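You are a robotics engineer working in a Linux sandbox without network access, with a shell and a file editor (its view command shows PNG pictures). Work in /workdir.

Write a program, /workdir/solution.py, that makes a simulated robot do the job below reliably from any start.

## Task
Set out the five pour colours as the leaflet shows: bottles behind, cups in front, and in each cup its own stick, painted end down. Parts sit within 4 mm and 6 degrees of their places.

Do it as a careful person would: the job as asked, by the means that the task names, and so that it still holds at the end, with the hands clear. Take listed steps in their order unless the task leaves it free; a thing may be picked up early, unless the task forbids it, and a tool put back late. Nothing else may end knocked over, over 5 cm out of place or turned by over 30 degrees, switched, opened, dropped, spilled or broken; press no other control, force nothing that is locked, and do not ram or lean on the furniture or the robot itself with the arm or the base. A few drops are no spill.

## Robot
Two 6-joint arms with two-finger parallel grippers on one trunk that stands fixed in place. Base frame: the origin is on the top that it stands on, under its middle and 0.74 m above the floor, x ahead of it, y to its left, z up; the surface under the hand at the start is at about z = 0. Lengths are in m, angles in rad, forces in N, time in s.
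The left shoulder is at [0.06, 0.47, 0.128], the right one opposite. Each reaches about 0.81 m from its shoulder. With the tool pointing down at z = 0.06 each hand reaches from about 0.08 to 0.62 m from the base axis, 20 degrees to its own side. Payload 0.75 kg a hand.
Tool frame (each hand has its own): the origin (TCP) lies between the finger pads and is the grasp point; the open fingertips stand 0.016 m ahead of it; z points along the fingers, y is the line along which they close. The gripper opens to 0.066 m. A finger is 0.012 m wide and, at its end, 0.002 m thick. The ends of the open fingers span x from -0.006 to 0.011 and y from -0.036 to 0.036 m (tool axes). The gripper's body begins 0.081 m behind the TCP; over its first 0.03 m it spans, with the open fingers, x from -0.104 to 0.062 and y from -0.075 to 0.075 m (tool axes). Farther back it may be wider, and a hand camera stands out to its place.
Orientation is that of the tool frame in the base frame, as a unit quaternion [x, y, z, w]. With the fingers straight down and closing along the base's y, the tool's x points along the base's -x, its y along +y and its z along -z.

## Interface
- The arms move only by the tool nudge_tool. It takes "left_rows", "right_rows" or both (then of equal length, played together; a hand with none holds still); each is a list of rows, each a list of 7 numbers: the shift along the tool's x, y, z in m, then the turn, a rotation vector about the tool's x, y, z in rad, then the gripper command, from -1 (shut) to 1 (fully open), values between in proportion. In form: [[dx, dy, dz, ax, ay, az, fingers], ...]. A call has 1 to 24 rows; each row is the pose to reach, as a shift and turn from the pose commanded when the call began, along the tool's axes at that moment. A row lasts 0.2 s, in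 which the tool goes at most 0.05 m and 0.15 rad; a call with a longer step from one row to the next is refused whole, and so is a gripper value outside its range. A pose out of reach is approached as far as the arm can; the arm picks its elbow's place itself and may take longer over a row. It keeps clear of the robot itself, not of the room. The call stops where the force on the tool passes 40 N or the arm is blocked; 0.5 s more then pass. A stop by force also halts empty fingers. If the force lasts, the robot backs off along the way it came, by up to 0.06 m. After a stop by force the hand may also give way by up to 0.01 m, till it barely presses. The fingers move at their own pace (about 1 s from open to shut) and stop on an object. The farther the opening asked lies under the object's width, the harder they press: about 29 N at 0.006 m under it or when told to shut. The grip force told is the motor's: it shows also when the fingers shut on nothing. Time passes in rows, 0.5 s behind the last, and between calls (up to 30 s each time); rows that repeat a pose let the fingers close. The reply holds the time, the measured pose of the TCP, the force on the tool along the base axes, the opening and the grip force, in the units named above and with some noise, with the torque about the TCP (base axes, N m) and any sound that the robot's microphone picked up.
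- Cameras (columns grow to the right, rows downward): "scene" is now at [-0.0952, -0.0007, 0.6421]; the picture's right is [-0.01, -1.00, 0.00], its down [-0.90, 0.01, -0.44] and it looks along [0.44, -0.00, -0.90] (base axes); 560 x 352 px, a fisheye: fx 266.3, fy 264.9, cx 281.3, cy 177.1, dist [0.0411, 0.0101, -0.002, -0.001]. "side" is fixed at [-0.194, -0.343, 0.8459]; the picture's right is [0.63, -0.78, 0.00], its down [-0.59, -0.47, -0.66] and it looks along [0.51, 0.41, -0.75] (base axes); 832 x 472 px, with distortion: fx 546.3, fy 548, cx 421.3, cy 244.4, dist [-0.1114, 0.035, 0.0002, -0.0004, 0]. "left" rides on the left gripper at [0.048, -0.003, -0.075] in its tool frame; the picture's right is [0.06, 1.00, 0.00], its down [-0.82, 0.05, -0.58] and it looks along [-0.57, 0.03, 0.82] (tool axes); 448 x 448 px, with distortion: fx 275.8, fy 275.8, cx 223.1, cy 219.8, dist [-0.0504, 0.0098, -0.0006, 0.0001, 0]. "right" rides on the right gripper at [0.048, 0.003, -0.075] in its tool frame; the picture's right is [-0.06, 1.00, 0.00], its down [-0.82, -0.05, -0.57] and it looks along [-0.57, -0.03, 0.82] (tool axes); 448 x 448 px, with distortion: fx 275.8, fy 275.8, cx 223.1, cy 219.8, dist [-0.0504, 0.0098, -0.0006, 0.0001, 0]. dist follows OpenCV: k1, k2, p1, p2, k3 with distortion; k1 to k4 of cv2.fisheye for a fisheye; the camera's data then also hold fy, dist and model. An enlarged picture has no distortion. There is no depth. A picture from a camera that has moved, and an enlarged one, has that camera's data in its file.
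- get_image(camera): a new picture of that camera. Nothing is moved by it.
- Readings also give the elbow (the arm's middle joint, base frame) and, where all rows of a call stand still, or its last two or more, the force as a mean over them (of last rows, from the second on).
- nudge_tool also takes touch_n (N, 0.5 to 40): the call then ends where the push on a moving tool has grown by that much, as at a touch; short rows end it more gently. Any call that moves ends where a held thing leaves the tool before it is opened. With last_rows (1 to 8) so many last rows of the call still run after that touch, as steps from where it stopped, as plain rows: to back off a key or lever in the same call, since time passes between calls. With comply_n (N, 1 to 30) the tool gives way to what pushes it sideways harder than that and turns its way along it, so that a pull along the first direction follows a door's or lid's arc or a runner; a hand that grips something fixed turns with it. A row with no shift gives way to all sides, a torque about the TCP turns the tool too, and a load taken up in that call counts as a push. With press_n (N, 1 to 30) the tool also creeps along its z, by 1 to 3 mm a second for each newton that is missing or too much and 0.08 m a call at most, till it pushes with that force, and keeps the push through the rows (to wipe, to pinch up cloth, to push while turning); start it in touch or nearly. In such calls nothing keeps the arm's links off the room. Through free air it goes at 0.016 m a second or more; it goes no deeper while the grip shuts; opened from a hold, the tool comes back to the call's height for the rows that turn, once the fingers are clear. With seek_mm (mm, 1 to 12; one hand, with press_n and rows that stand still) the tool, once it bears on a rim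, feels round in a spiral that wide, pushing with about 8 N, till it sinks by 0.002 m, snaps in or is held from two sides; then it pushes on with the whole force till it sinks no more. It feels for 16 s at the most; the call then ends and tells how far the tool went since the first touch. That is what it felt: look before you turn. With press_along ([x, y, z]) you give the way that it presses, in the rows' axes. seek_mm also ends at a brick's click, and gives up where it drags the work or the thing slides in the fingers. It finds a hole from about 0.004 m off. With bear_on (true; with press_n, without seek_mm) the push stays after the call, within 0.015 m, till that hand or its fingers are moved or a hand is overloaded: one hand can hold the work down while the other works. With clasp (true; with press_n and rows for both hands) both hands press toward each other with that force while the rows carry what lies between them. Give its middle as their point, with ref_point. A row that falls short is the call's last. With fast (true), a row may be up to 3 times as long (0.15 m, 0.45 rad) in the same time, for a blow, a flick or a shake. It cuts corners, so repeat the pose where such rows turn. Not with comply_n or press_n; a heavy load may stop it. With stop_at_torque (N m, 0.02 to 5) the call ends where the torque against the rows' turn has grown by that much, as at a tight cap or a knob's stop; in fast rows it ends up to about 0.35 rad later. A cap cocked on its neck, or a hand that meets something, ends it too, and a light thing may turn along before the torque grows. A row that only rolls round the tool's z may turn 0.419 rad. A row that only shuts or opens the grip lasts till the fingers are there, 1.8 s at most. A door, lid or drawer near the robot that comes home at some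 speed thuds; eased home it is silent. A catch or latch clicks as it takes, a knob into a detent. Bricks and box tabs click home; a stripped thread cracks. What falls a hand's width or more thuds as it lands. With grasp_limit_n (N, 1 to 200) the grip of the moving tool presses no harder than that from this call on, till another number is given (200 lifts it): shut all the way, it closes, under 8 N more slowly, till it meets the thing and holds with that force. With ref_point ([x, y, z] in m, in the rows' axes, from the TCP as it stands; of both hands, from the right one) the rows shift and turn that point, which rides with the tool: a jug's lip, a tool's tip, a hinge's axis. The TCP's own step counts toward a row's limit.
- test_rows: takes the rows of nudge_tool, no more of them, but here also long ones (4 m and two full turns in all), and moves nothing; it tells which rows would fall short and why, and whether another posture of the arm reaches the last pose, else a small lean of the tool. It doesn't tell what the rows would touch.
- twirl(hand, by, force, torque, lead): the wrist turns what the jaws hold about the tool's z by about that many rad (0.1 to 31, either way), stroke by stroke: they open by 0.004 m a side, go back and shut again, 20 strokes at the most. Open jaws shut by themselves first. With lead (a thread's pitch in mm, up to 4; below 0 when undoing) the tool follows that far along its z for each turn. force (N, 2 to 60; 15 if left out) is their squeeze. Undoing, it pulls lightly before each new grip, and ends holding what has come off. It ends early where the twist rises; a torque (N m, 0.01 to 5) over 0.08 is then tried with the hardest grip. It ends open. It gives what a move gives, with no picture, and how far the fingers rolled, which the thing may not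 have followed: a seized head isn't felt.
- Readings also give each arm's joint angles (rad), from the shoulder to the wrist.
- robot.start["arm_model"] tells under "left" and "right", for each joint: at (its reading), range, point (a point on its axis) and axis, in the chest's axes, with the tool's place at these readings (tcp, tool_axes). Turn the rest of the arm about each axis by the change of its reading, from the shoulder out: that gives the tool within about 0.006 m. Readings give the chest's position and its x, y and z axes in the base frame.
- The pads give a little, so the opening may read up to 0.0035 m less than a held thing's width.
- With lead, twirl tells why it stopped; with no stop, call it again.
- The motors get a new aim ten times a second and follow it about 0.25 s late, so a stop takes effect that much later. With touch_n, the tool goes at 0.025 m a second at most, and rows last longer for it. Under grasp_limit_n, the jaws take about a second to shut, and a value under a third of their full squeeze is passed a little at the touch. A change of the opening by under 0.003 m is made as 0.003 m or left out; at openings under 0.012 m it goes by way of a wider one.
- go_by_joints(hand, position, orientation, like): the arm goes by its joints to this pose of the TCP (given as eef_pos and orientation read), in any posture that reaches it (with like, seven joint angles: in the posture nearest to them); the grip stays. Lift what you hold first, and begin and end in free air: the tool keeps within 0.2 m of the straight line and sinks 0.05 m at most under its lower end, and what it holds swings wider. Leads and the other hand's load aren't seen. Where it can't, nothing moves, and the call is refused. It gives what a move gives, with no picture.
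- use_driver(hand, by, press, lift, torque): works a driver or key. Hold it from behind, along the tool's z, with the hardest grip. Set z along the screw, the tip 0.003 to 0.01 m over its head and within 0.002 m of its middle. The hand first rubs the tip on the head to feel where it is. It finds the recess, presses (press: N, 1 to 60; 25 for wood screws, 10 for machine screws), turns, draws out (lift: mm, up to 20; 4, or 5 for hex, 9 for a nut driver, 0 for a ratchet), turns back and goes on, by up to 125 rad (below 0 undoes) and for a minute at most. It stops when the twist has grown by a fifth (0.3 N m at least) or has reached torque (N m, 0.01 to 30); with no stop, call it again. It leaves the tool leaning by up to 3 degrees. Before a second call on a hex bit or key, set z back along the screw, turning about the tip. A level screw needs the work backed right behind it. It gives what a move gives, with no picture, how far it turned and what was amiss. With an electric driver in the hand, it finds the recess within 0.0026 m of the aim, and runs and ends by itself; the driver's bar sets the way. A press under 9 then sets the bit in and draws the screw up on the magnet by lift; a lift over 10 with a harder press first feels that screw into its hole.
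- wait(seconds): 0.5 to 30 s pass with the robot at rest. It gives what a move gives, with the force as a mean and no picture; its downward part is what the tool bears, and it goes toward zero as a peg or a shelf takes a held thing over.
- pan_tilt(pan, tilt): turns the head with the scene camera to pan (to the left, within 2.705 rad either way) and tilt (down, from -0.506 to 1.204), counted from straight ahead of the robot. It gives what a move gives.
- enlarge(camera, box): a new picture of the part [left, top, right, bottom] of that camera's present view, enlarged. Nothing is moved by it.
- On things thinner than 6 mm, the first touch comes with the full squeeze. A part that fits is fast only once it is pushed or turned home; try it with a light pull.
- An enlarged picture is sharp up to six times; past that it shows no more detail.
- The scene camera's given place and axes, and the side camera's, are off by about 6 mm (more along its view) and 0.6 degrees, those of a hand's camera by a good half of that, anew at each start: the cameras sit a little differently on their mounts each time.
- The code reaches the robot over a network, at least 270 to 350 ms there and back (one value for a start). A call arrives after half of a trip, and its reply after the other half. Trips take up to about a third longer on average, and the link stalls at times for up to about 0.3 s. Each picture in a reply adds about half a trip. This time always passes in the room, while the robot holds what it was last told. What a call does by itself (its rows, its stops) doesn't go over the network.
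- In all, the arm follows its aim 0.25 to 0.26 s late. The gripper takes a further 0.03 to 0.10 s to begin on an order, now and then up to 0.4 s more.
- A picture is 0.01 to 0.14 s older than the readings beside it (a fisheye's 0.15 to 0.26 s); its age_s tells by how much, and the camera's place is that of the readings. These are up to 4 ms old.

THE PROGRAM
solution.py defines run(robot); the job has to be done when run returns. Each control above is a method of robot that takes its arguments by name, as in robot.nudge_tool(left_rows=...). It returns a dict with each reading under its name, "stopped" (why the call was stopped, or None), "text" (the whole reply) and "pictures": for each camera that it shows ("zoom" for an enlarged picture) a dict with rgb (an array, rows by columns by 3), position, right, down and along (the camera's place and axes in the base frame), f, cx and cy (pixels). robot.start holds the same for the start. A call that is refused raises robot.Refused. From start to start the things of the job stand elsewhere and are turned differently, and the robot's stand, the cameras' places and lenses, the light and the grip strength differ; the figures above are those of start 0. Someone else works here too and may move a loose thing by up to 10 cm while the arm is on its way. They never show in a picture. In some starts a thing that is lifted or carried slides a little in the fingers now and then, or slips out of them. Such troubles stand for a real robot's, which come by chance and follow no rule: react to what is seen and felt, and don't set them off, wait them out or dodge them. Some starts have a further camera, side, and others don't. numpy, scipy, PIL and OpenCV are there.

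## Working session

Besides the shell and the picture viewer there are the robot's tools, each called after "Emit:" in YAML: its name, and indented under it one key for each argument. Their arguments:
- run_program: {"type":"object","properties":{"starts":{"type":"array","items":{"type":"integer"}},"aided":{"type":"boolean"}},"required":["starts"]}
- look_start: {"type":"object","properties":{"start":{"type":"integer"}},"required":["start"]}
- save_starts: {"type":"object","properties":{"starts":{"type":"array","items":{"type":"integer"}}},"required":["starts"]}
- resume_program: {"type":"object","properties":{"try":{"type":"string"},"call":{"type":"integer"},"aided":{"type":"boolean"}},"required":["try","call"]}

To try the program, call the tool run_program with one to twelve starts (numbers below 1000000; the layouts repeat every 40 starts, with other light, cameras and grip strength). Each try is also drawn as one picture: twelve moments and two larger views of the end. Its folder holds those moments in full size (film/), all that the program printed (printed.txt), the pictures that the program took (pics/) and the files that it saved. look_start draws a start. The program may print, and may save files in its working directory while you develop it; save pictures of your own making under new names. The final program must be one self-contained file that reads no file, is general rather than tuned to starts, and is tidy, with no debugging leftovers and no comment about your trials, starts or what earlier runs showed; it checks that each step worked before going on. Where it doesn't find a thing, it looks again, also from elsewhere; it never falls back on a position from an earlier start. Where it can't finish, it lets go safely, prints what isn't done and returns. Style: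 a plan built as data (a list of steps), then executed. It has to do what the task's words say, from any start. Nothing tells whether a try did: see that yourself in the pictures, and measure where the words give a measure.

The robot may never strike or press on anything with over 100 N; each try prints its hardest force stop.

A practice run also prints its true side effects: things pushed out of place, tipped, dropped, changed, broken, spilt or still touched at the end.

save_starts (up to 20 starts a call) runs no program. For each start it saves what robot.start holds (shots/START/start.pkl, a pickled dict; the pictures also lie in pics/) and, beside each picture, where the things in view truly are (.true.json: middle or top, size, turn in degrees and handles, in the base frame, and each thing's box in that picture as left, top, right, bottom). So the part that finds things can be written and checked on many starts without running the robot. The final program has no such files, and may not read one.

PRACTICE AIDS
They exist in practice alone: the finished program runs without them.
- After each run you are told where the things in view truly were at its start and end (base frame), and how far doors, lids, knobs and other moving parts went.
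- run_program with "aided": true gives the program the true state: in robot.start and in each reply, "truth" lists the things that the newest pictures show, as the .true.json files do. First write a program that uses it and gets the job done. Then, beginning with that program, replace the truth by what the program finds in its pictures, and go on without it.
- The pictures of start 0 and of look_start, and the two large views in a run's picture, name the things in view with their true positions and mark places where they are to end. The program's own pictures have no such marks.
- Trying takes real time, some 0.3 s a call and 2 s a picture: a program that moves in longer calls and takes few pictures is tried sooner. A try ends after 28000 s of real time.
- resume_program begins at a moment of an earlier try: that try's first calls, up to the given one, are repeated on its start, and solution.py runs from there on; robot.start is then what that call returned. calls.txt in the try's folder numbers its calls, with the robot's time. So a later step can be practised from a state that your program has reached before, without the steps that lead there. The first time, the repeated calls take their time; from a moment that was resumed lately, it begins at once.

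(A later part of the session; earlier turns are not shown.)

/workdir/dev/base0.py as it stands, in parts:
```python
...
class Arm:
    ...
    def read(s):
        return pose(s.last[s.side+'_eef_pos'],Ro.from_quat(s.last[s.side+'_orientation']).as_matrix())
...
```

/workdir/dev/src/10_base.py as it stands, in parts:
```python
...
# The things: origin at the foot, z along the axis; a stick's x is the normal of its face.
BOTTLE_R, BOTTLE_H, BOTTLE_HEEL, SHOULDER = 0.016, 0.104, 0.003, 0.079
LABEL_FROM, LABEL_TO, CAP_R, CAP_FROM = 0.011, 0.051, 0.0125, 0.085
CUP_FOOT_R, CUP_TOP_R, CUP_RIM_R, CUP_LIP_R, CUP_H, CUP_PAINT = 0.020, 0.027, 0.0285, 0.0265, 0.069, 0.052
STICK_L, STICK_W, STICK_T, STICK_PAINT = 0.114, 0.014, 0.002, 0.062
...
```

```bash
cd /workdir/dev; cat src/60_finding.py
```

```text
# ---------------------------------------------------------------- finding things

HEAD_POSES = [(0.2, 0.92), (0.6, 0.95), (-0.3, 0.95)]
WORK_DEPTH = 0.665
Match = namedtuple("Match", "score thing T")


class Head:
    def __init__(self, robot):
        self.robot, self.mount, self.wide = robot, np.eye(4), None

    def view(self, picture):
        return View(picture, camera_pose(picture) @ self.mount, self.wide and self.wide.white)

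    def face(self, pan, tilt):
        self.robot.pan_tilt(pan=pan, tilt=tilt)
        self.look()

    def look(self):
        self.wide = self.view(self.robot.get_image(camera="scene")["pictures"]["scene"])
        return self.wide

    def zoom(self, point, radius):
        point = np.asarray(point, float)
        half = int(np.clip(radius * self.wide.f[0] / norm(point - self.wide.eye), 46, self.wide.size.min() / 2 - 2))
        centre = np.clip(self.wide.px(point), half, self.wide.size - 1 - half).astype(int)
        corners = np.r_[centre - half, centre + half].tolist()
        return self.view(self.robot.enlarge(camera="scene", box=corners)["pictures"]["zoom"])


def flat_poses(xs, ys, yaws):
    x, y, yaw = grid(xs, ys, yaws).T
    return pose(np.c_[x, y, np.zeros_like(x)], about(Z, yaw))


def find_tray(view, around, reach):
    """The tray's pose as that picture has it, within reach of a point; or None."""
    guesses = flat_poses(around[0] + steps(reach[0], 0.005), around[1] + steps(reach[1], 0.005), steps(0.2, 0.025))
    T = best_on_rings(view, guesses, ring_middles())
    fit = fit_outline(view, tray_outline, T, T, [0.01] * 5 + [0.1], reaches=(5, 4, 3, 2, 1.5))
    return fit.T if fit.share > 0.6 else None


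def find_card(view):
    """The leaflet's pose, or None."""
    edges = card_outline(None)
    points, across = (np.concatenate([edge[i][::2] for edge in edges]) for i in (0, 2))
    light = cv2.GaussianBlur(view.map("light"), (0, 0), 1.5)
    guesses = flat_poses(np.arange(0.44, 0.72, 0.007), np.arange(-0.2, 0.42, 0.007), steps(0.5, 0.035))
    scores = []
    for part in np.array_split(guesses, 60):
        inside, outside = (view.px(apply(part, points + side * 0.008 * across)) for side in (-1, 1))
        scores.append((np.clip(sample(light, inside) - sample(light, outside), -0.1, 0.2) * view.holds(outside)).sum(1))
    T = guesses[np.concatenate(scores).argmax()]
    fit = fit_outline(view, card_outline, T, T, [0.02, 0.02, 0.003, 0.005, 0.01, 0.1], reaches=(8, 5, 3, 2))
    return fit.T if fit.share > 0.5 else None


def read_card(view, card):
    """The colours from left to right, or None if the leaflet's pictures do not agree on them."""
    places = np.array([np.linspace(left, right, 5) for left, right in CARD_ROWS])
    uv = view.px(apply(card, on_card(places[:, :, None] + grid(steps(0.004, 0.001), steps(0.004, 0.001)))))
    votes = np.stack([sample(view.paint(colour), uv).mean((0, 2)) for colour in PAINTS], 1)
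    columns, colours = linear_sum_assignment(-votes)
    agreed = (votes.argmax(1) == colours) & (votes[columns, colours] > 0.1)
    return [list(PAINTS)[i] for i in colours] if agreed.sum() >= 4 else None


def paint_blobs(view, colour, least):
    """The middles of the largest patches of that paint; least is an area in square metres."""
    mask = cv2.morphologyEx((view.paint(colour) > 0.5).astype(np.uint8), cv2.MORPH_OPEN, np.ones((2, 2)))
    _, _, stats, middles = cv2.connectedComponentsWithStats(mask)
    largest = 1 + np.argsort(-stats[1:, cv2.CC_STAT_AREA])[:8]
    return [middles[i] for i in largest
            if stats[i, cv2.CC_STAT_AREA] > least * view.scale(view.on_level(middles[i], 0.03)) ** 2]


def climb(score, T, turning):
    """Slides a pose over the table, and turns it if asked to, for as long as the score grows."""
    best = score(T)
    for size in (0.006, 0.003, 0.0015):
        for _ in range(6):
            middle = pose(apply(T, Z * 0.04))
            tries = [shifted(T, way * size) for way in (X, -X, Y, -Y)]
            tries += [middle @ pose(R=turn(Z * way * 35 * size)) @ inv(middle) @ T for way in (-1, 1) if turning]
            scores = [score(guess) for guess in tries]
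            if max(scores) <= best:
                break
            best, T = max(scores), tries[int(np.argmax(scores))]
    return best, T


class Scene:
    """What has been seen of the table, in axes in which it is level; a thing's T is None while held or lost."""

    def __init__(self, head):
        self.head = head
        self.things = {(kind, colour): Thing(kind, colour) for kind in PAINT_LEVELS for colour in PAINTS}
        self.tray = self.rack = self.card = self.order = None

    def loose_solids(self, without=None):
        return [solid for thing in self.things.values() if thing.T is not None and thing is not without
                for solid in thing.solids()]

    def solids(self, without=None):
        solids = [box(np.eye(4), [0.3, 0, -0.5], [2, 2, 0.5]), cylinder(np.eye(4), 0, 0.8, 0.05)]
        solids += [box(np.eye(4), [WORK_DEPTH + 0.5, 0, 0], [0.5, 2, 2])] + self.loose_solids(without)
        solids += [] if self.tray is None else tray_solids(self.tray)
        solids += [] if self.card is None else card_solids(self.card)
        return solids + ([] if self.rack is None else [box(self.rack, Z * RACK_TOP / 2, [*RACK_HALF, RACK_TOP / 2])])

    def floor(self, spot):
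        on_tray = (abs(apply(inv(self.tray), spot)[:2]) < BOARD_HALF).all()
        return spot * [1, 1, 0] + Z * BOARD_TOP * on_tray

    def survey(self):
        for pan, tilt in HEAD_POSES:
            self.head.face(pan, tilt)
            if self.tray is None:
                self.level()
            if self.tray is not None:
                if self.order is None:
                    self.read_leaflet()
                self.scan([thing for thing in self.things.values() if thing.T is None])
            if self.order and all(thing.T is not None for thing in self.things.values()):
                break
        if self.order is None:
            raise Trouble("the tray or the leaflet was not found")
        feet = np.array([thing.T[:3, 3] for thing in self.things.values() if thing.kind == "stick" and thing.T is not None])
        if len(feet):
            self.rack = pose((feet.min(0) + feet.max(0)) / 2 * [1, 1, 0], self.tray[:3, :3])

    def level(self):
        """Finds the tray, and corrects the head camera's mount so that the tray lies flat on the table."""
        rough = find_tray(self.head.zoom([0.3, 0.1, 0], 0.42), (0.3, 0.1), (0.1, 0.16))
        if rough is not None:
            view = self.head.zoom(rough[:3, 3], 0.24)
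            seen = find_tray(view, rough[:3, 3], (0.015, 0.015))
            if seen is not None:
                self.tray = pose(seen[:3, 3] * [1, 1, 0], swing(seen[:3, 2], Z) @ seen[:3, :3])
                self.head.mount = self.head.mount @ inv(view.T) @ self.tray @ inv(seen) @ view.T
                self.head.look()

    def read_leaflet(self):
        card = find_card(self.head.zoom([0.62, 0.1, 0.12], 0.5))
        if card is not None:
            view = self.head.zoom(apply(card, on_card([0, CARD_LENGTH / 2])), 0.24)
            self.card = fit_outline(view, card_outline, card, card, [0.005] * 5 + [0.02], reaches=(5, 3, 2)).T
            self.order = read_card(view, self.card)

    def matches(self, view, colour, wanted, lying):
        """For each patch of that paint, the kind of thing and the pose that explain it best."""
        found = []
        for uv in paint_blobs(view, colour, 8e-5):
            spot = view.on_level(uv, 0.04)
            if not (0 < spot[0] < WORK_DEPTH and abs(spot[1]) < 0.75) or self.printed(view, uv):
                continue
            others = [solid for thing in self.things.values() if thing.T is not None and thing.colour != colour
                      for solid in thing.solids()]
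            mask, best = uncovered(view, others, spot), Match(0.0, None, None)
            for thing in (self.things[kind, colour] for kind in PAINT_LEVELS):
                def score(T):
                    overlap, in_sight = likeness(view, thing, T, mask)
                    return overlap * min(in_sight + 0.3, 1)

                if thing not in wanted:
                    if thing.T is not None and norm(view.px(apply(thing.T, Z * 0.04)) - uv) < 0.04 * view.scale(spot):
                        best = max(best, Match(score(thing.T) + 0.05, thing, thing.T), key=lambda match: match.score)
                    continue
                for guesses, flat in self.resting_poses(view, uv, thing, lying):
                    scores = [score(T) for T in guesses]
                    if max(scores) > 0.15:
                        value, T = climb(score, guesses[int(np.argmax(scores))], flat)
                        best = max(best, Match(value * (0.9 if flat else 1), thing, T), key=lambda match: match.score)
            if best.thing in wanted:
                found.append(best)
        return found

    def printed(self, view, uv):
        """Whether that pixel shows one of the leaflet's pictures."""
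        if self.card is None:
            return False
        corners = on_card([(0.2, 0.035), (-0.2, 0.035), (-0.2, CARD_LENGTH), (0.2, CARD_LENGTH)])
        outline = view.px(apply(self.card, corners)).astype(np.float32)
        return cv2.pointPolygonTest(outline, tuple(map(float, uv)), False) > 0 and view.on_level(uv, 0.07)[0] > self.card[0, 3]

    def resting_poses(self, view, uv, thing, lying):
        levels = PAINT_LEVELS[thing.kind]
        feet = [self.floor(view.on_level(uv, z + self.floor(view.on_level(uv, z))[2])) for z in levels]
        yield [pose(foot + Z * RACK_FLOOR * (thing.kind == "stick"), self.tray[:3, :3]) for foot in feet], False
        if lying:
            spot = self.floor(view.on_level(uv, thing.lying()[2, 3]))
            yield [shifted(T, spot - T[:3, 2] * [1, 1, 0] * z)
                   for T in pose(R=about(Z, np.arange(16) * np.pi / 8)) @ thing.lying() for z in levels], True

    def search(self, views, wanted, lying=False, least=0.4):
        """Gives each wanted thing the pose of its best match, if that is good enough."""
        for colour in {thing.colour for thing in wanted}:
            found = [match for view in views for match in self.matches(view, colour, wanted, lying)]
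            for match in sorted(found, key=lambda match: match.score):
                if match.score > least:
                    match.thing.T = match.T

    def scan(self, wanted, lying=False):
        views = [self.head.zoom([0.33, y, 0.03], 0.29) for y in (0.45, 0.1, -0.25)]
        self.search(views, wanted, lying)
        self.search(views, [thing for thing in wanted if thing.T is None], lying, 0.3)
```

```bash
cd /workdir/dev; cat src/70_planning.py
```

```text
# ---------------------------------------------------------------- planning grasps and routes

# How a kind of thing is handled: where and how slanted it may be gripped, from how far the hand closes in,
# how wide it opens to take and to leave it, how wide the thing is, and how hard it is squeezed.
Handling = namedtuple("Handling", "height tilts approach take leave width squeeze")
HANDLING = {
    "bottle": Handling(0.070, np.radians([0, 10, 20, 30, 40, 50, 60, 75]), 0.065, 0.056, 0.048, 0.033, 16),
    "cup": Handling(0.058, np.radians([0, 10, 20, 30, 45, 60]), 0.05, 0.066, 0.066, 0.055, 7),
    "stick": Handling(0.103, np.radians([0, 15, -15, 30, -30, 45, -45, 55, -55]), 0.05, 0.026, 0.03, 0.002, 20),
}
GIVING = HANDLING["stick"]._replace(height=0.058, tilts=np.radians([58, -58, 66, -66, 74, -74]))
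STICK_LEAN, STICK_DEPTH = np.radians(25), 0.006

# Where a thing is to stand, and the shift from there to where it hovers before it is set down.
Goal = namedtuple("Goal", "T way_in")
Choice = namedtuple("Choice", "cost arm grasp")


def cheapest(choices):
    return min(choices, key=lambda choice: choice.cost, default=Choice(np.inf, None, None))


def grasp_of(kind, height, tilt):
    """The tool's pose in the thing's axes; a positive tilt lowers the side of the hand's camera."""
    spin, depth = (np.pi / 2, STICK_DEPTH) if kind == "stick" else (0, 0)
    return pose(Z * height, about(Z, spin) @ DOWN @ about(Y, -tilt)) @ pose([-PAD_X, 0, -depth])


def spins(kind):
    """The turns about its own axis that leave a thing as it was."""
    count = 2 if kind == "stick" else 36
    return pose(R=about(Z, np.arange(count) * 2 * np.pi / count))


def lift_of(thing, T):
    """The shift that takes a thing clear of what it stands in."""
    upright = lean_of(T) < 1
    return Z * (0.04 if upright and (thing.kind == "stick" or T[2, 3] > BOARD_TOP / 2) else 0.02)


def station_costs(arm, tools, approach, way_in, opening, solids):
    """What it costs to have the hand at each of these poses, coming along its axis and leaving by way_in."""
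    way = [tools @ pose(-Z * approach * share) for share in (0, 0.5, 1)] + [shifted(tools, way_in)]
    q = arm.joints_for(np.stack(way, 1))
    room, costs = leeway(q).min(1), np.full(len(tools), np.inf)
    near = room > 0
    if near.any():
        gap = arm.clearance(q[near], hand_spheres(opening), solids).min(1)
        strain = np.maximum(0.3 - room[near], 0) + 0.1 * abs(q[near, 0, 5]) + 0.08 * abs(q[near, 0, 3])
        costs[near] = np.where(gap > 0.002, strain + 0.02 / np.clip(gap, 1e-3, 0.025) - 0.8, np.inf)
    return costs


def station(arm, kind, goal, grasp, opening, solids):
    """The best way round the thing's axis for this grasp at that goal."""
    grasps = spins(kind) @ grasp
    costs = station_costs(arm, goal.T @ grasps, HANDLING[kind].approach, goal.way_in, opening, solids)
    return Choice(costs.min(), arm, grasps[costs.argmin()])


def transfer(arms, thing, start, goal, solids, how=None):
    """The best arm and grasp to take the thing from start and, if there is a goal, leave it there."""
    how, choices = how or HANDLING[thing.kind], []
    for arm, tilt in itertools.product(arms, how.tilts):
        slant = 1.5 * tilt ** 2
        if slant < cheapest(choices).cost:
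            grasp = grasp_of(thing.kind, how.height, tilt)
            choice = station(arm, thing.kind, Goal(start, lift_of(thing, start)), grasp, how.take, solids)
            if goal and choice.cost < np.inf:
                slant += station(arm, thing.kind, goal, grasp, how.leave, solids).cost
            choices.append(choice._replace(cost=choice.cost + slant))
    return cheapest(choices)


def free_spots(thing, goal, solids):
    """Open places on the table between the arms, those in easiest reach first."""
    spots = grid(np.arange(0.11, 0.5, 0.02), np.arange(-0.2, 0.26, 0.02), [0.0])
    gap = distance(spots + 0.011 * Z, [solid for solid in solids if solid.half[2] < 0.4 or solid.radius])
    reach = cdist(spots, np.array(list(SHOULDERS.values())) * [1, 1, 0]).max(1)
    costs = reach + 2 * np.maximum(0.075 - gap, 0) + 0.1 * norm(spots - goal.T[:3, 3])
    chosen = []
    for i in np.argsort(costs):
        if gap[i] > HANDLING[thing.kind].width / 2 + 0.018 and all(norm(spots[i] - spot) > 0.035 for spot in chosen):
            chosen.append(spots[i])
    return [Goal(pose(spot), 0.02 * Z) for spot in chosen[:8]]


def meeting(giver, hold, taker, goal, solids):
    """Where the giver is to offer the stick that it has at hold, and the taker's choice of grasp there."""
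    how, best = HANDLING["stick"], (Choice(np.inf, taker, None), None)
    x, y, z, yaw, lean = grid([0.16, 0.23, 0.3], np.arange(-0.16, 0.1, 0.05), [0.06, 0.1, 0.14],
                              [-0.4, 0, 0.4, np.pi - 0.4, np.pi, np.pi + 0.4], [-0.3, 0, 0.3]).T
    places = pose(np.c_[x, y, z], about(X, lean) @ about(Z, yaw))
    giving = station_costs(giver, places @ inv(hold), how.approach, 0 * Z, how.leave, solids) + 3 * z + abs(lean) / 3
    giving[distance(places[:, :3, 3], solids) < 0.025] = np.inf
    places, giving = places[giving < np.inf], giving[giving < np.inf]
    spheres = hand_spheres(how.take)
    for tilt in how.tilts if len(places) else []:
        leaving = station(taker, "stick", goal, grasp_of("stick", how.height, tilt), how.leave, solids).cost + tilt ** 2
        for grasp in spins("stick") @ grasp_of("stick", how.height, tilt):
            gap = (distance(apply(grasp, spheres[:, :3]), gripper_solids(inv(hold), how.leave)) - spheres[:, 3]).min()
            if gap > 0.005 and leaving < best[0].cost:
                costs = giving + station_costs(taker, places @ grasp, how.approach, 0.03 * Z, how.take, solids)
                cost = costs.min() + leaving + 0.02 / min(gap, 0.025) - 0.8
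                if cost < best[0].cost:
                    best = Choice(cost, taker, grasp), places[costs.argmin()]
    return best


def route(arm, target, solids, margin):
    """Postures between which the arm can go straight by its joints to the target pose; low if it carries something."""
    ends = np.array([arm.q, arm.joints_for(target)])
    spheres, poses = arm.spheres(), arm.pose_at(ends)
    gaps = arm.clearance(ends, spheres, solids)

    def clear(a, b):
        q = joint_line(a, b, 0.015)
        allowed = (gaps - 0.002 + 0.25 * cdist(arm.pose_at(q)[:, :3, 3], poses[:, :3, 3])).min(1)
        return (arm.clearance(q, spheres, solids) >= np.minimum(allowed, margin)).all()

    sideways = np.r_[[0 * Z], circle(0, 0.06, 8), circle(0, 0.14, 8)]
    detours = np.concatenate([sideways + z * Z for z in (0, 0.025, 0.05, 0.08, 0.12, 0.18)])
    vias = [arm.joints_for(shifted(T, detours)) for T in poses]
    points = [T[:3, 3] + detours for T in poses]
    prices = [np.where((leeway(q) > 0) | (norm(detours) == 0), norm(detours), np.inf) for q in vias]
    heights = detours[:, 2, None] + detours[:, 2]
    costs = prices[0][:, None] + prices[1] + cdist(*points) * (1 + (6 if arm.load else 0) * heights)
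    usable = functools.cache(lambda end, i: clear(ends[end], vias[end][i]))
    for i, j in zip(*np.unravel_index(np.argsort(costs, axis=None)[:np.isfinite(costs).sum()], costs.shape)):
        if usable(0, i) and usable(1, j) and clear(vias[0][i], vias[1][j]):
            return [ends[0], vias[0][i], vias[1][j], ends[1]]
    raise Trouble(f"the {arm.side} arm finds no clear way")


def viewpoints(arm, tray, solids, count):
    """Tool poses, as unlike each other as may be, from which the hand's camera sees the tray."""
    column, tilt, heading, roll = grid(range(5), [0.15, 0.55], [-0.7, 0, 0.7], [-1.2, 0, 1.2]).T
    aims = apply(tray, np.outer((2 - column) * PITCH, Y))
    outward = np.arctan2(*(aims - SHOULDERS[arm.side])[:, 1::-1].T)
    R = about(Z, outward + heading) @ about(Y, -tilt) @ DOWN @ about(Z, roll)
    tools = pose(aims, R) @ pose([0.03, 0, -0.21])
    q = arm.joints_for(tools)
    good = (leeway(q) > 0.1) & (arm.clearance(q, arm.spheres(), solids) > 0.06)
    tools, q, first = tools[good], q[good], (abs(roll) + tilt + abs(heading) + norm(aims - SHOULDERS[arm.side]))[good]
    chosen = [int(first.argmin())] if good.any() else []
    while 0 < len(chosen) < min(count, len(q)):
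        chosen.append(int(cdist(q * JOINT_LEVERS, q[chosen] * JOINT_LEVERS).min(1).argmax()))
    return tools[chosen]
```

```bash
cd /workdir/dev; cat src/80_job.py; cat dbg.py build.py
```

```text
# ---------------------------------------------------------------- the job

Step = namedtuple("Step", "kind colour column")
TRIES = 7


def make_plan(scene):
    """Bottles, then cups, then sticks, each in an order that keeps the hands clear of those set out before."""
    plan = [Step("bottle", scene.order[column], column) for column in (2, 3, 1, 4, 0)]
    plan += [Step("cup", scene.order[column], column) for column in (4, 3, 2, 1, 0)]
    sticks = [Step("stick", colour, column) for column, colour in enumerate(scene.order)]
    places = {step: scene.things[step[:2]].T for step in sticks}
    sticks.sort(key=lambda step: 0 if places[step] is None else places[step][1, 3])
    return plan + sticks[-1:] + sticks[:-1]


class Job:
    def __init__(self, robot):
        self.arms = [Arm(robot, side) for side in SHOULDERS]
        self.head = Head(robot)
        self.scene = Scene(self.head)

    def other(self, arm):
        return self.arms[1 - self.arms.index(arm)]

    def obstacles(self, arm, without=None):
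        return self.scene.solids(without) + self.other(arm).solids()

    def goal_of(self, step):
        tray = self.scene.tray
        if step.kind == "stick":
            foot = socket_centre("cup", step.column) + [0, -0.012, 0.004]
            T = tray @ pose(foot, about(X, -STICK_LEAN) @ about(Z, np.pi / 2))
            return Goal(T, tray[:3, :3] @ [0, 0.012, 0.08])
        return Goal(tray @ pose(socket_centre(step.kind, step.column)), Z * (RINGS[step.kind].top - BOARD_TOP + 0.008))

    # ---- getting about

    def travel(self, arm, T, margin=0.022):
        if not arm.anchored:
            arm.anchor()
        stops = route(arm, T, self.obstacles(arm), margin)
        legs = [np.r_[joint_line(a, b, 0.03), [b]] for a, b in zip(stops, stops[1:]) if abs(b - a).max() > 1e-4]
        if legs:
            arm.follow(np.concatenate(legs))

    def park(self, arm):
        T = pose(SHOULDERS[arm.side] * [0, 1.1, 0] + [0.25, 0, 0.28], DOWN)
        if norm(arm.miss(T)) > 0.05:
            self.travel(arm, T, 0.035)

    def prepare(self):
        for arm in self.arms:
            self.park(arm)
        self.scene.survey()
        for arm in self.arms:
            self.calibrate(arm)
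            self.park(arm)

    def calibrate(self, arm):
        mounted = arm.find_fingers(arm.look())
        for T in viewpoints(arm, self.scene.tray, self.obstacles(arm), 9):
            self.travel(arm, T, 0.05)
            view = arm.look()
            mounted = mounted or arm.find_fingers(view)
            arm.learn(view, self.scene.tray, self.scene.loose_solids())
            if mounted and len(arm.sightings) >= 5:
                return
        if len(arm.sightings) < 3:
            raise Trouble(f"the {arm.side} hand's camera does not find the tray")

    # ---- looking

    def measure(self, view, thing, T, reach):
        """The thing's pose, if the picture shows it standing or lying within reach of T."""
        solids = self.scene.solids(thing)[3:]
        T = snap(view, thing.outline, shifted(T, grid(steps(reach, 0.001), steps(reach, 0.001), [0])),
                 solids + thing.own_blockers(T))
        spread = {"stick": [0.004, 0.004, 0.001, 0.06, 0.02, 0.02]}.get(thing.kind, [0.005, 0.005, 0.0015] + [0.008] * 3)
        fit = fit_outline(view, thing.outline, T, pose(T[:3, 3]), spread, solids + thing.own_blockers(T), (5, 3, 2, 1.5))
        overlap, _ = likeness(view, thing, fit.T, uncovered(view, self.scene.loose_solids(thing), fit.T[:3, 3]))
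        return fit.T if fit.share > 0.35 and overlap > 0.25 else None

    def check_hold(self, arm, view):
        """Finds again how the thing sits between the fingers."""
        thing, T = arm.load, arm.T
        x, z, pitch = grid(steps(0.009, 0.0015), steps(0.012, 0.0015), steps(0.2, 0.04)).T
        guesses = T @ pose(np.c_[x, 0 * x, z], about(Y, pitch)) @ arm.hold
        fingers = gripper_solids(T, arm.width)[:-1]
        guess = snap(view, thing.outline, guesses, fingers + thing.own_blockers(T @ arm.hold))
        fit = fit_outline(view, thing.outline, guess, T, [0.004, 0.001, 0.004, 0.012, 0.1, 0.012],
                          fingers + thing.own_blockers(guess), (7, 4, 3, 2))
        if fit.share < 0.3:
            return False
        arm.hold = inv(T) @ fit.T
        return True

    def look_at_stick(self, arm):
        return self.check_hold(arm, self.head.zoom(apply(arm.T @ arm.hold, Z * STICK_L / 2), 0.1))

    # ---- skills

    def grip(self, arm, thing, T):
        """Shuts the fingers on the thing that is at T."""
        how = HANDLING[thing.kind]
        arm.set_fingers(0, grasp_limit_n=how.squeeze)
        if abs(arm.width - how.width) > 0.008:
            raise Trouble(f"the fingers shut to {arm.width:.3f} m, which is not {thing}")
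        hold = inv(arm.T) @ T
        arm.load, arm.hold, thing.T = thing, shifted(hold, -Y * apply(hold, Z * how.height)[1]), None

    def pick(self, arm, thing, grasp):
        how = HANDLING[thing.kind]
        self.park(self.other(arm))
        if thing.kind == "stick":
            thing.T = self.measure(self.head.zoom(apply(thing.T, Z * 0.05), 0.12), thing, thing.T, 0.005)
            if thing.T is None:
                raise Trouble(f"{thing} is not where it was")
        arm.opening = how.take
        self.travel(arm, thing.T @ grasp @ pose(-Z * how.approach))
        view = arm.look()
        if thing.kind != "stick":
            thing.T = self.measure(view, thing, thing.T, 0.012)
            if thing.T is None:
                raise Trouble(f"{thing} is not where it was")
        T, lift = thing.T, lift_of(thing, thing.T)
        arm.settle(T @ grasp @ pose(-Z * how.approach * 0.8), 0.002)
        arm.glide(T @ grasp)
        arm.settle(T @ grasp, 0.0012)
        self.grip(arm, thing, T)
        arm.glide(shifted(arm.T, lift), free=False)
        view = arm.look()
        if not (self.look_at_stick(arm) if thing.kind == "stick" else self.check_hold(arm, view)):
            raise Trouble(f"{thing} is not seen in the hand")

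    def release(self, arm):
        thing, how = arm.load, HANDLING[arm.load.kind]
        T = arm.T @ arm.hold
        arm.set_fingers(how.leave)
        arm.load = None
        arm.glide(arm.T @ pose(-Z * how.approach), 0.012)
        return T

    def place(self, arm, goal, grasp):
        """Sets the thing down at the goal; grasp tells from which side."""
        thing = arm.load
        target = goal.T @ grasp @ arm.hold
        self.travel(arm, shifted(target @ inv(arm.hold), goal.way_in))
        for _ in range(4):
            view = arm.look()
            if thing.kind == "stick":
                self.look_at_stick(arm)
            else:
                self.check_hold(arm, view)
            arm.learn(view, self.scene.tray, self.scene.loose_solids() + thing.solids(arm.T @ arm.hold))
            T, foot = target @ inv(arm.hold), arm.hold[:3, 3]
            if norm(arm.miss(shifted(T, goal.way_in), foot)[:2]) < 0.003:
                break
            arm.settle(shifted(T, goal.way_in), 0.001, foot)
        arm.settle(shifted(T, goal.way_in - 0.004 * Z), 0.0006, foot)
        arm.glide(shifted(T, goal.way_in / 2), 0.005, free=False)
        if arm.miss(shifted(T, goal.way_in / 2), foot)[2] < -0.005:
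            raise Trouble(f"{thing} does not go down")
        arm.glide(T, 0.006, free=False)
        thing.T = self.release(arm)
        view = arm.look()
        if thing.kind != "stick":
            thing.T = self.measure(view, thing, target, 0.004)

    def hand_over(self, giver, goal):
        taker, thing = self.other(giver), giver.load
        choice, place = meeting(giver, giver.hold, taker, goal, self.scene.solids())
        if place is None:
            raise Trouble(f"the hands find no place to pass {thing}")
        how = HANDLING["stick"]
        self.travel(giver, place @ inv(giver.hold))
        self.look_at_stick(giver)
        T = giver.T @ giver.hold
        taker.opening = how.take
        self.travel(taker, T @ choice.grasp @ pose(-Z * how.approach))
        taker.look()
        taker.settle(T @ choice.grasp @ pose(-Z * how.approach * 0.6), 0.002)
        taker.glide(T @ choice.grasp)
        taker.settle(T @ choice.grasp, 0.001)
        self.head.zoom(T[:3, 3] + Z * 0.06, 0.1)
        self.grip(taker, thing, T)
        self.release(giver)
        if not self.look_at_stick(taker):
            raise Trouble(f"{thing} is not seen in the hand")
        self.park(giver)

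    # ---- deciding

    def fetch(self, thing, goal):
        solids = self.scene.solids(thing)
        choice = transfer(self.arms, thing, thing.T, goal, solids)
        if choice.cost > (3.2 if thing.kind == "stick" else 1.2):
            if thing.kind == "stick":
                relay = transfer(self.arms[1:], thing, thing.T, None, solids, GIVING)
            else:
                relay = self.relay(thing, goal, solids, lambda spot: transfer(self.arms, thing, thing.T, spot, solids))[0]
            choice = cheapest([choice, relay._replace(cost=relay.cost + 0.8)])
        if choice.cost == np.inf:
            raise Trouble(f"no hand can get at {thing}")
        self.pick(choice.arm, thing, choice.grasp)

    def relay(self, thing, goal, solids, first_leg):
        """The best first leg to an open place from which the thing can then be brought to its goal."""
        best = Choice(np.inf, None, None), None
        for spot in free_spots(thing, goal, solids):
            choice = first_leg(spot)
            if choice.cost < best[0].cost:
                cost = choice.cost + transfer(self.arms, thing, spot.T, goal, solids).cost
                best = (choice._replace(cost=cost), spot) if cost < best[0].cost else best
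            if best[0].cost < 0.7:
                break
        return best

    def deliver(self, arm, goal):
        thing, solids = arm.load, self.obstacles(arm)

        def leaving(where):
            return station(arm, thing.kind, where, inv(arm.hold), HANDLING[thing.kind].leave, solids)

        choice = leaving(goal)
        if choice.cost < np.inf:
            self.place(arm, goal, choice.grasp)
        elif thing.kind == "stick":
            self.hand_over(arm, goal)
        else:
            choice, spot = self.relay(thing, goal, self.scene.solids(), leaving)
            if spot is None:
                raise Trouble(f"there is no open place to put {thing} down")
            self.place(arm, spot, choice.grasp)

    def is_done(self, step):
        T = self.scene.things[step[:2]].T
        return T is not None and norm(T[:3, 3] - self.goal_of(step).T[:3, 3]) < (0.012 if step.kind == "stick" else 0.005)

    def carry_out(self, step):
        thing, goal = self.scene.things[step[:2]], self.goal_of(step)
        for _ in range(TRIES):
            holder = next((arm for arm in self.arms if arm.load is thing), None)
            if holder:
                self.deliver(holder, goal)
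            elif self.is_done(step):
                return
            else:
                self.fetch(thing, goal)


def run(robot):
    job = Job(robot)
    job.prepare()
    for step in make_plan(job.scene):
        job.carry_out(step)
    for arm in job.arms:
        job.park(arm)
# ---- development recorder
import pickle, time, traceback, os, sys
np.set_printoptions(precision=1, suppress=True, linewidth=200)
LOG = open('log.txt', 'w'); REC = []; DEV = dict(calls=0, pic=0, truth={}, job=None, clock=0, t0=time.time())
def say(*a):
    print('%d/%.0fs' % (DEV['calls'], DEV['clock']), *a, file=LOG, flush=True)
class Spy:
    def __init__(s, r):
        s.r = r; s.start = r.start; s.Refused = r.Refused; s.take(r.start)
    def take(s, reply):
        DEV['clock'] = reply.get('clock', DEV['clock'])
        t = reply.get('truth')
        if t is not None:
            t = t['things'] if isinstance(t, dict) and 'things' in t else t
            for x in t:
                n = x['name']; c = [c for c in PAINTS if c in n.split()]; k = [k for k in ('bottle', 'cup', 'stick') if k in n]
                DEV['truth'][(k[0], c[0]) if c else n] = dict(x, call=DEV['calls'])
            DEV.setdefault('first', dict(DEV['truth']))
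    def __getattr__(s, name):
        def call(**k):
            DEV['calls'] += 1
            try: reply = getattr(s.r, name)(**k)
            except s.r.Refused as e:
                say('REFUSED', name, e); raise
            s.take(reply)
            for p in reply.get('pictures', {}).values(): p['call'] = DEV['calls']; DEV['last'] = p
            if reply.get('stopped') or 'sound' in reply.get('text', '').lower() or 'heard' in reply.get('text', '').lower(): say('REPLY', name, reply['text'][:400].replace('\n', ' | '))
            DEV['reply'] = reply
            return reply
        return call
def to_mine():
    f = DEV.get('first', {}).get(('stick', 'teal'))
    if f is None or DEV['job'].scene.tray is None: return None
    return DEV['job'].scene.tray @ inv(pose([0.2955, 0.15 + f['centre'][1] - 0.037, 0]))
def versus(thing, T):
    t = DEV['truth'].get((thing.kind, thing.colour)); C = to_mine()
    if t is None or C is None or T is None: return ''
    h = dict(bottle=.052, cup=.035, stick=.057)[thing.kind]
    return 'err %s tilt %.1f/%s%s' % ((apply(T, Z * h) - apply(C, t['centre'])) * 1e3, np.degrees(lean_of(T)), t['tilt'], '' if t['call'] == DEV['calls'] else ' (old %d)' % t['call'])
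_vinit = View.__init__
def vinit(s, picture, *a, **k):
    _vinit(s, picture, *a, **k); s.picture = picture
View.__init__ = vinit
_fit = fit_outline
def fit_outline(view, outline, T, frame, spread, solids=(), reaches=(3, 2, 1.5)):
    f = _fit(view, outline, T, frame, spread, solids, reaches)
    who = getattr(outline, '__self__', None); name = outline.__name__ if who is None else who.kind + '_' + who.colour
    im = cv2.resize(np.asarray(view.picture['rgb'])[:, :, ::-1], None, fx=2, fy=2, interpolation=cv2.INTER_CUBIC).copy()
    for TT, col in ((T, (0, 0, 255)), (f.T, (0, 255, 0))):
        for u in project_outline(view, outline, TT, solids)[1]: cv2.circle(im, (int(u[0] * 2 + 1), int(u[1] * 2 + 1)), 1, col, -1)
    os.makedirs('fits', exist_ok=True); cv2.imwrite('fits/%03d_%s.jpg' % (view.picture.get('call', 0), name), im, [1, 85])
    say('   fit', name, f.matched, '%.2f' % f.share, 'moved', offset(T, f.T) * 1e3, versus(who, f.T) if who else '')
    return f
def keep(kind, view, **k):
    REC.append(dict(kind=kind, picture=view.picture, T=view.T.copy(), white=view.white, truth={a: dict(b) for a, b in DEV['truth'].items()}, C=to_mine(), tray=DEV['job'].scene.tray,
                    things={a: b.T for a, b in DEV['job'].scene.things.items()}, rack=DEV['job'].scene.rack, card=DEV['job'].scene.card, **k))
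def wrap_method(cls, name, before=None, after=None):
    f = getattr(cls, name, None)
    if f is None: return
    def g(s, *a, **k):
        if before: before(s, *a, **k)
        r = f(s, *a, **k)
        if after: after(r, s, *a, **k)
        return r
    setattr(cls, name, g)
def force(a): return np.array(DEV['reply'].get(a.side + '_ft_force', [0, 0, 0]))
wrap_method(Arm, 'glide', after=lambda r, s, T, *a, **k: say('      glide', s.side[0], offset(s.T, T) * 1e3, 'F', force(s), 'w %.1f' % (s.width * 1e3)))
wrap_method(Arm, 'set_fingers', after=lambda r, s, *a, **k: say('   fingers', s.side, '%.1f' % (s.width * 1e3), DEV['reply'].get(s.side + '_grip_force'), force(s)))
def _lb(s, view, *a): DEV['before'] = s.T; keep('learn', view, side=s.side, q=s.q, mount=s.mount, tool=s.T)
wrap_method(Arm, 'learn', _lb, lambda r, s, *a: say('   learn', s.side, r, offset(DEV['before'], s.T) * 1e3, (s.faults * 1e3).round().astype(int).tolist()))
def _look(r, s):
    keep('look', r, side=s.side, q=s.q, mount=s.mount, tool=s.T, load=s.load and (s.load.kind, s.load.colour), hold=s.hold, width=s.width, reading=s.reading)
wrap_method(Arm, 'look', after=_look)
wrap_method(Head, 'zoom', after=lambda r, s, *a: keep('zoom', r, arms=[dict(T=x.T, q=x.q, load=x.load and (x.load.kind, x.load.colour), hold=x.hold, width=x.width) for x in DEV['job'].arms]))
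wrap_method(Job, '__init__', before=lambda s, r: DEV.update(job=s))
wrap_method(Job, 'travel', after=lambda r, s, arm, T, *a: say('   travel', arm.side, arm.T[:3, 3] * 1e3, 'miss', offset(arm.T, T) * 1e3))
wrap_method(Job, 'carry_out', lambda s, st: say('STEP', st, 'real %.0f' % (time.time() - DEV['t0'])))
wrap_method(Job, 'pick', lambda s, arm, t, g: say(' PICK', arm.side, t, 'tilt %.0f' % np.degrees(np.arctan2(-g[2, 0], -g[2, 2])), t.T[:3, 3] * 1e3, versus(t, t.T)))
wrap_method(Job, 'place', lambda s, arm, g, *a: say(' PLACE', arm.side, arm.load, g.T[:3, 3] * 1e3))
wrap_method(Job, 'hand_over', lambda s, arm, *a: say(' HANDOVER', arm.side))
def _hb(s, arm, *a): DEV['hold'] = arm.hold
wrap_method(Job, 'check_hold', _hb, lambda r, s, arm, *a: say('   hold', r, offset(DEV['hold'], arm.hold) * 1e3))
wrap_method(Scene, 'survey', after=lambda r, s: [say(s.order, s.tray[:3, 3] * 1e3)] + [say('  ', t, versus(t, t.T) if t.T is not None else None) for t in s.things.values()])
_tinit = Trouble.__init__
def tinit(s, *a):
    _tinit(s, *a); say('TROUBLE', *a)
Trouble.__init__ = tinit
_run = run
def run(robot):
    try: _run(Spy(robot))
    except Exception:
        say(traceback.format_exc()); print(traceback.format_exc()[-500:])
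    say('END real %.0f' % (time.time() - DEV['t0'])); print('calls', DEV['calls'], 'real %.0f' % (time.time() - DEV['t0']))
    pickle.dump(REC, open('rec.pkl', 'wb'))
import glob,sys,os
D='/workdir/dev/'
def source(upto='99'):
    return '\n\n'.join(open(f).read().rstrip('\n')+'\n' for f in sorted(glob.glob(D+'src/*.py')) if os.path.basename(f)[:2]<=upto)
if __name__=='__main__':
    s=source(); open(D+'sol.py','w').write(s)
    if len(sys.argv)>1 and sys.argv[1]=='final': open('/workdir/solution.py','w').write(s)
    elif len(sys.argv)>1: open('/workdir/solution.py','w').write(s+'\n\n'+''.join(open(D+a+'.py').read()+'\n' for a in sys.argv[1:]))
```

```bash
cd /workdir/dev; python3 - <<'E'
import re
p='src/10_base.py'; s=open(p).read()
s=s.replace("BOTTLE_R, BOTTLE_H, BOTTLE_HEEL, SHOULDER = 0.016, 0.104, 0.003, 0.079","BOTTLE_R, BOTTLE_H, BOTTLE_HEEL, SHOULDER = 0.0155, 0.1037, 0.002, 0.0793")
s=s.replace("LABEL_FROM, LABEL_TO, CAP_R, CAP_FROM = 0.011, 0.051, 0.0125, 0.085","LABEL_FROM, LABEL_TO, CAP_R, CAP_FROM = 0.009, 0.0504, 0.01265, 0.0842")
s=s.replace("= 0.020, 0.027, 0.0285, 0.0265, 0.069, 0.052","= 0.0202, 0.028, 0.0293, 0.027, 0.069, 0.052")
open(p,'w').write(s)
p='src/70_planning.py'; s=open(p).read()
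s=s.replace("0.056, 0.048, 0.033, 16","0.056, 0.048, 0.031, 16")
open(p,'w').write(s)
E
python3 build.py dbg; ls /workdir/runs; cat /workdir/shots/0/pics/*scene.true.json | head -c 1500
```

```text
003_start0
004_start0
005_start0
005_start3
006_start41
006_start42
006_start44
006_start45
006_start47
006_start49
007_start0
008_start0
{"time_s": 0.0, "things": [{"name": "sealed copper bottle", "centre": [0.284, -0.233, 0.052], "size": [0.033, 0.033, 0.104], "yaw": -112.0, "tilt": 0, "foot_top_z": [0.0, 0.104], "box": [352, 127, 373, 157]}, {"name": "copper class cup", "centre": [0.501, 0.435, 0.035], "size": [0.056, 0.056, 0.07], "yaw": -107.0, "tilt": 0, "foot_top_z": [0.0, 0.07], "box": [134, 82, 158, 108]}, {"name": "copper tipped stick", "centre": [0.455, -0.083, 0.063], "size": [0.014, 0.002, 0.114], "yaw": -90.0, "tilt": 3, "foot_top_z": [0.006, 0.12], "box": [300, 79, 309, 101]}, {"name": "sealed teal bottle", "centre": [0.524, -0.19, 0.052], "size": [0.033, 0.033, 0.104], "yaw": 28.0, "tilt": 0, "foot_top_z": [0.0, 0.104], "box": [328, 66, 344, 95]}, {"name": "teal class cup", "centre": [0.432, 0.546, 0.035], "size": [0.056, 0.056, 0.07], "yaw": -37.0, "tilt": 0, "foot_top_z": [0.0, 0.07], "box": [101, 99, 125, 126]}, {"name": "teal tipped stick", "centre": [0.455, 0.037, 0.063], "size": [0.014, 0.002, 0.114], "yaw": -90.0, "tilt": 3, "foot_top_z": [0.006, 0.12], "box": [261, 79, 267, 101]}, {"name": "sealed violet bottle", "centre": [0.384, -0.104, 0.052], "size": [0.033, 0.033, 0.104], "yaw": -51.0, "tilt": 0, "foot_top_z": [0.0, 0.104], "box": [305, 98, 320, 128]}, {"name": "violet class cup", "centre": [0.41, 0.367, 0.035], "size": [0.056, 0.056, 0.07], "yaw": 60.0, "tilt": 0, "foot_top_z": [0.0, 0.07], "box": [145, 100, 170, 127]}, {"name": "violet tipped stick",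 "centre": [0.455, -0.123, 0.06
```

Emit:
run_program:
  starts: [0]
  aided: true

```text
start 0: the program ran to its end; ended at 479 s after 220 calls; force stops 0; side effects: lu bottle copper is still touched; picture: runs/009_start0/film.png
truly, at the start (base frame, m): sealed copper bottle middle [0.284, -0.233, 0.052], turned -112.0 degrees; copper class cup middle [0.501, 0.435, 0.035], turned -107.0 degrees; copper tipped stick middle [0.455, -0.083, 0.063], turned -90.0 degrees; sealed teal bottle middle [0.524, -0.19, 0.052], turned 28.0 degrees; teal class cup middle [0.432, 0.546, 0.035], turned -37.0 degrees; teal tipped stick middle [0.455, 0.037, 0.063], turned -90.0 degrees; sealed violet bottle middle [0.384, -0.104, 0.052], turned -51.0 degrees; violet class cup middle [0.41, 0.367, 0.035], turned 60.0 degrees; violet tipped stick middle [0.455, -0.123, 0.063], turned -90.0 degrees; sealed berry bottle middle [0.174, -0.129, 0.052], turned -60.0 degrees; berry class cup middle [0.157, 0.315, 0.035], turned 13.0 degrees; berry tipped stick middle [0.455, 0.002, 0.063], turned -90.0 degrees; sealed gold bottle middle [0.433, -0.174, 0.052], turned 82.0 degrees; gold class cup middle [0.233, 0.575, 0.035], turned 170.0 degrees; gold tipped stick middle [0.455, -0.043, 0.063], turned -90.0 degrees; kitchen roll middle [0.72, 0.7, 0.115], turned -70.0 degrees
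truly, at the end (base frame, m): sealed copper bottle middle [0.118, -0.011, 0.066], turned -122.0 degrees; copper class cup middle [0.501, 0.435, 0.035], turned -107.0 degrees; copper tipped stick middle [0.455, -0.083, 0.063], turned -90.0 degrees; sealed teal bottle middle [0.333, 0.23, 0.064], turned -3.0 degrees; teal class cup middle [0.432, 0.546, 0.035], turned -37.0 degrees; teal tipped stick middle [0.455, 0.037, 0.063], turned -90.0 degrees; sealed violet bottle middle [0.333, 0.149, 0.064], turned -11.0 degrees; violet class cup middle [0.41, 0.367, 0.035], turned 60.0 degrees; violet tipped stick middle [0.455, -0.123, 0.063], turned -90.0 degrees; sealed berry bottle middle [0.333, 0.07, 0.064], turned -70.0 degrees; berry class cup middle [0.157, 0.315, 0.035], turned 13.0 degrees; berry tipped stick middle [0.455, 0.002, 0.063], turned -90.0 degrees; sealed gold bottle middle [0.333, -0.01, 0.064], turned 103.0 degrees; gold class cup middle [0.233, 0.575, 0.035], turned 170.0 degrees; gold tipped stick middle [0.455, -0.043, 0.063], turned -90.0 degrees
n.py", line 1521, in g
    r = f(s, *a, **k)
  File "solution.py", line 1448, in carry_out
    self.fetch(thing, goal)
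    ~~~~~~~~~~^^^^^^^^^^^^^
  File "solution.py", line 1404, in fetch
    self.pick(choice.arm, thing, choice.grasp)
    ~~~~~~~~~^^^^^^^^^^^^^^^^^^^^^^^^^^^^^^^^^
  File "solution.py", line 1521, in g
    r = f(s, *a, **k)
  File "solution.py", line 1333, in pick
    raise Trouble(f"{thing} is not seen in the hand")
<run_path>.Trouble: the copper bottle is not seen in the hand

calls 220 real 314
```

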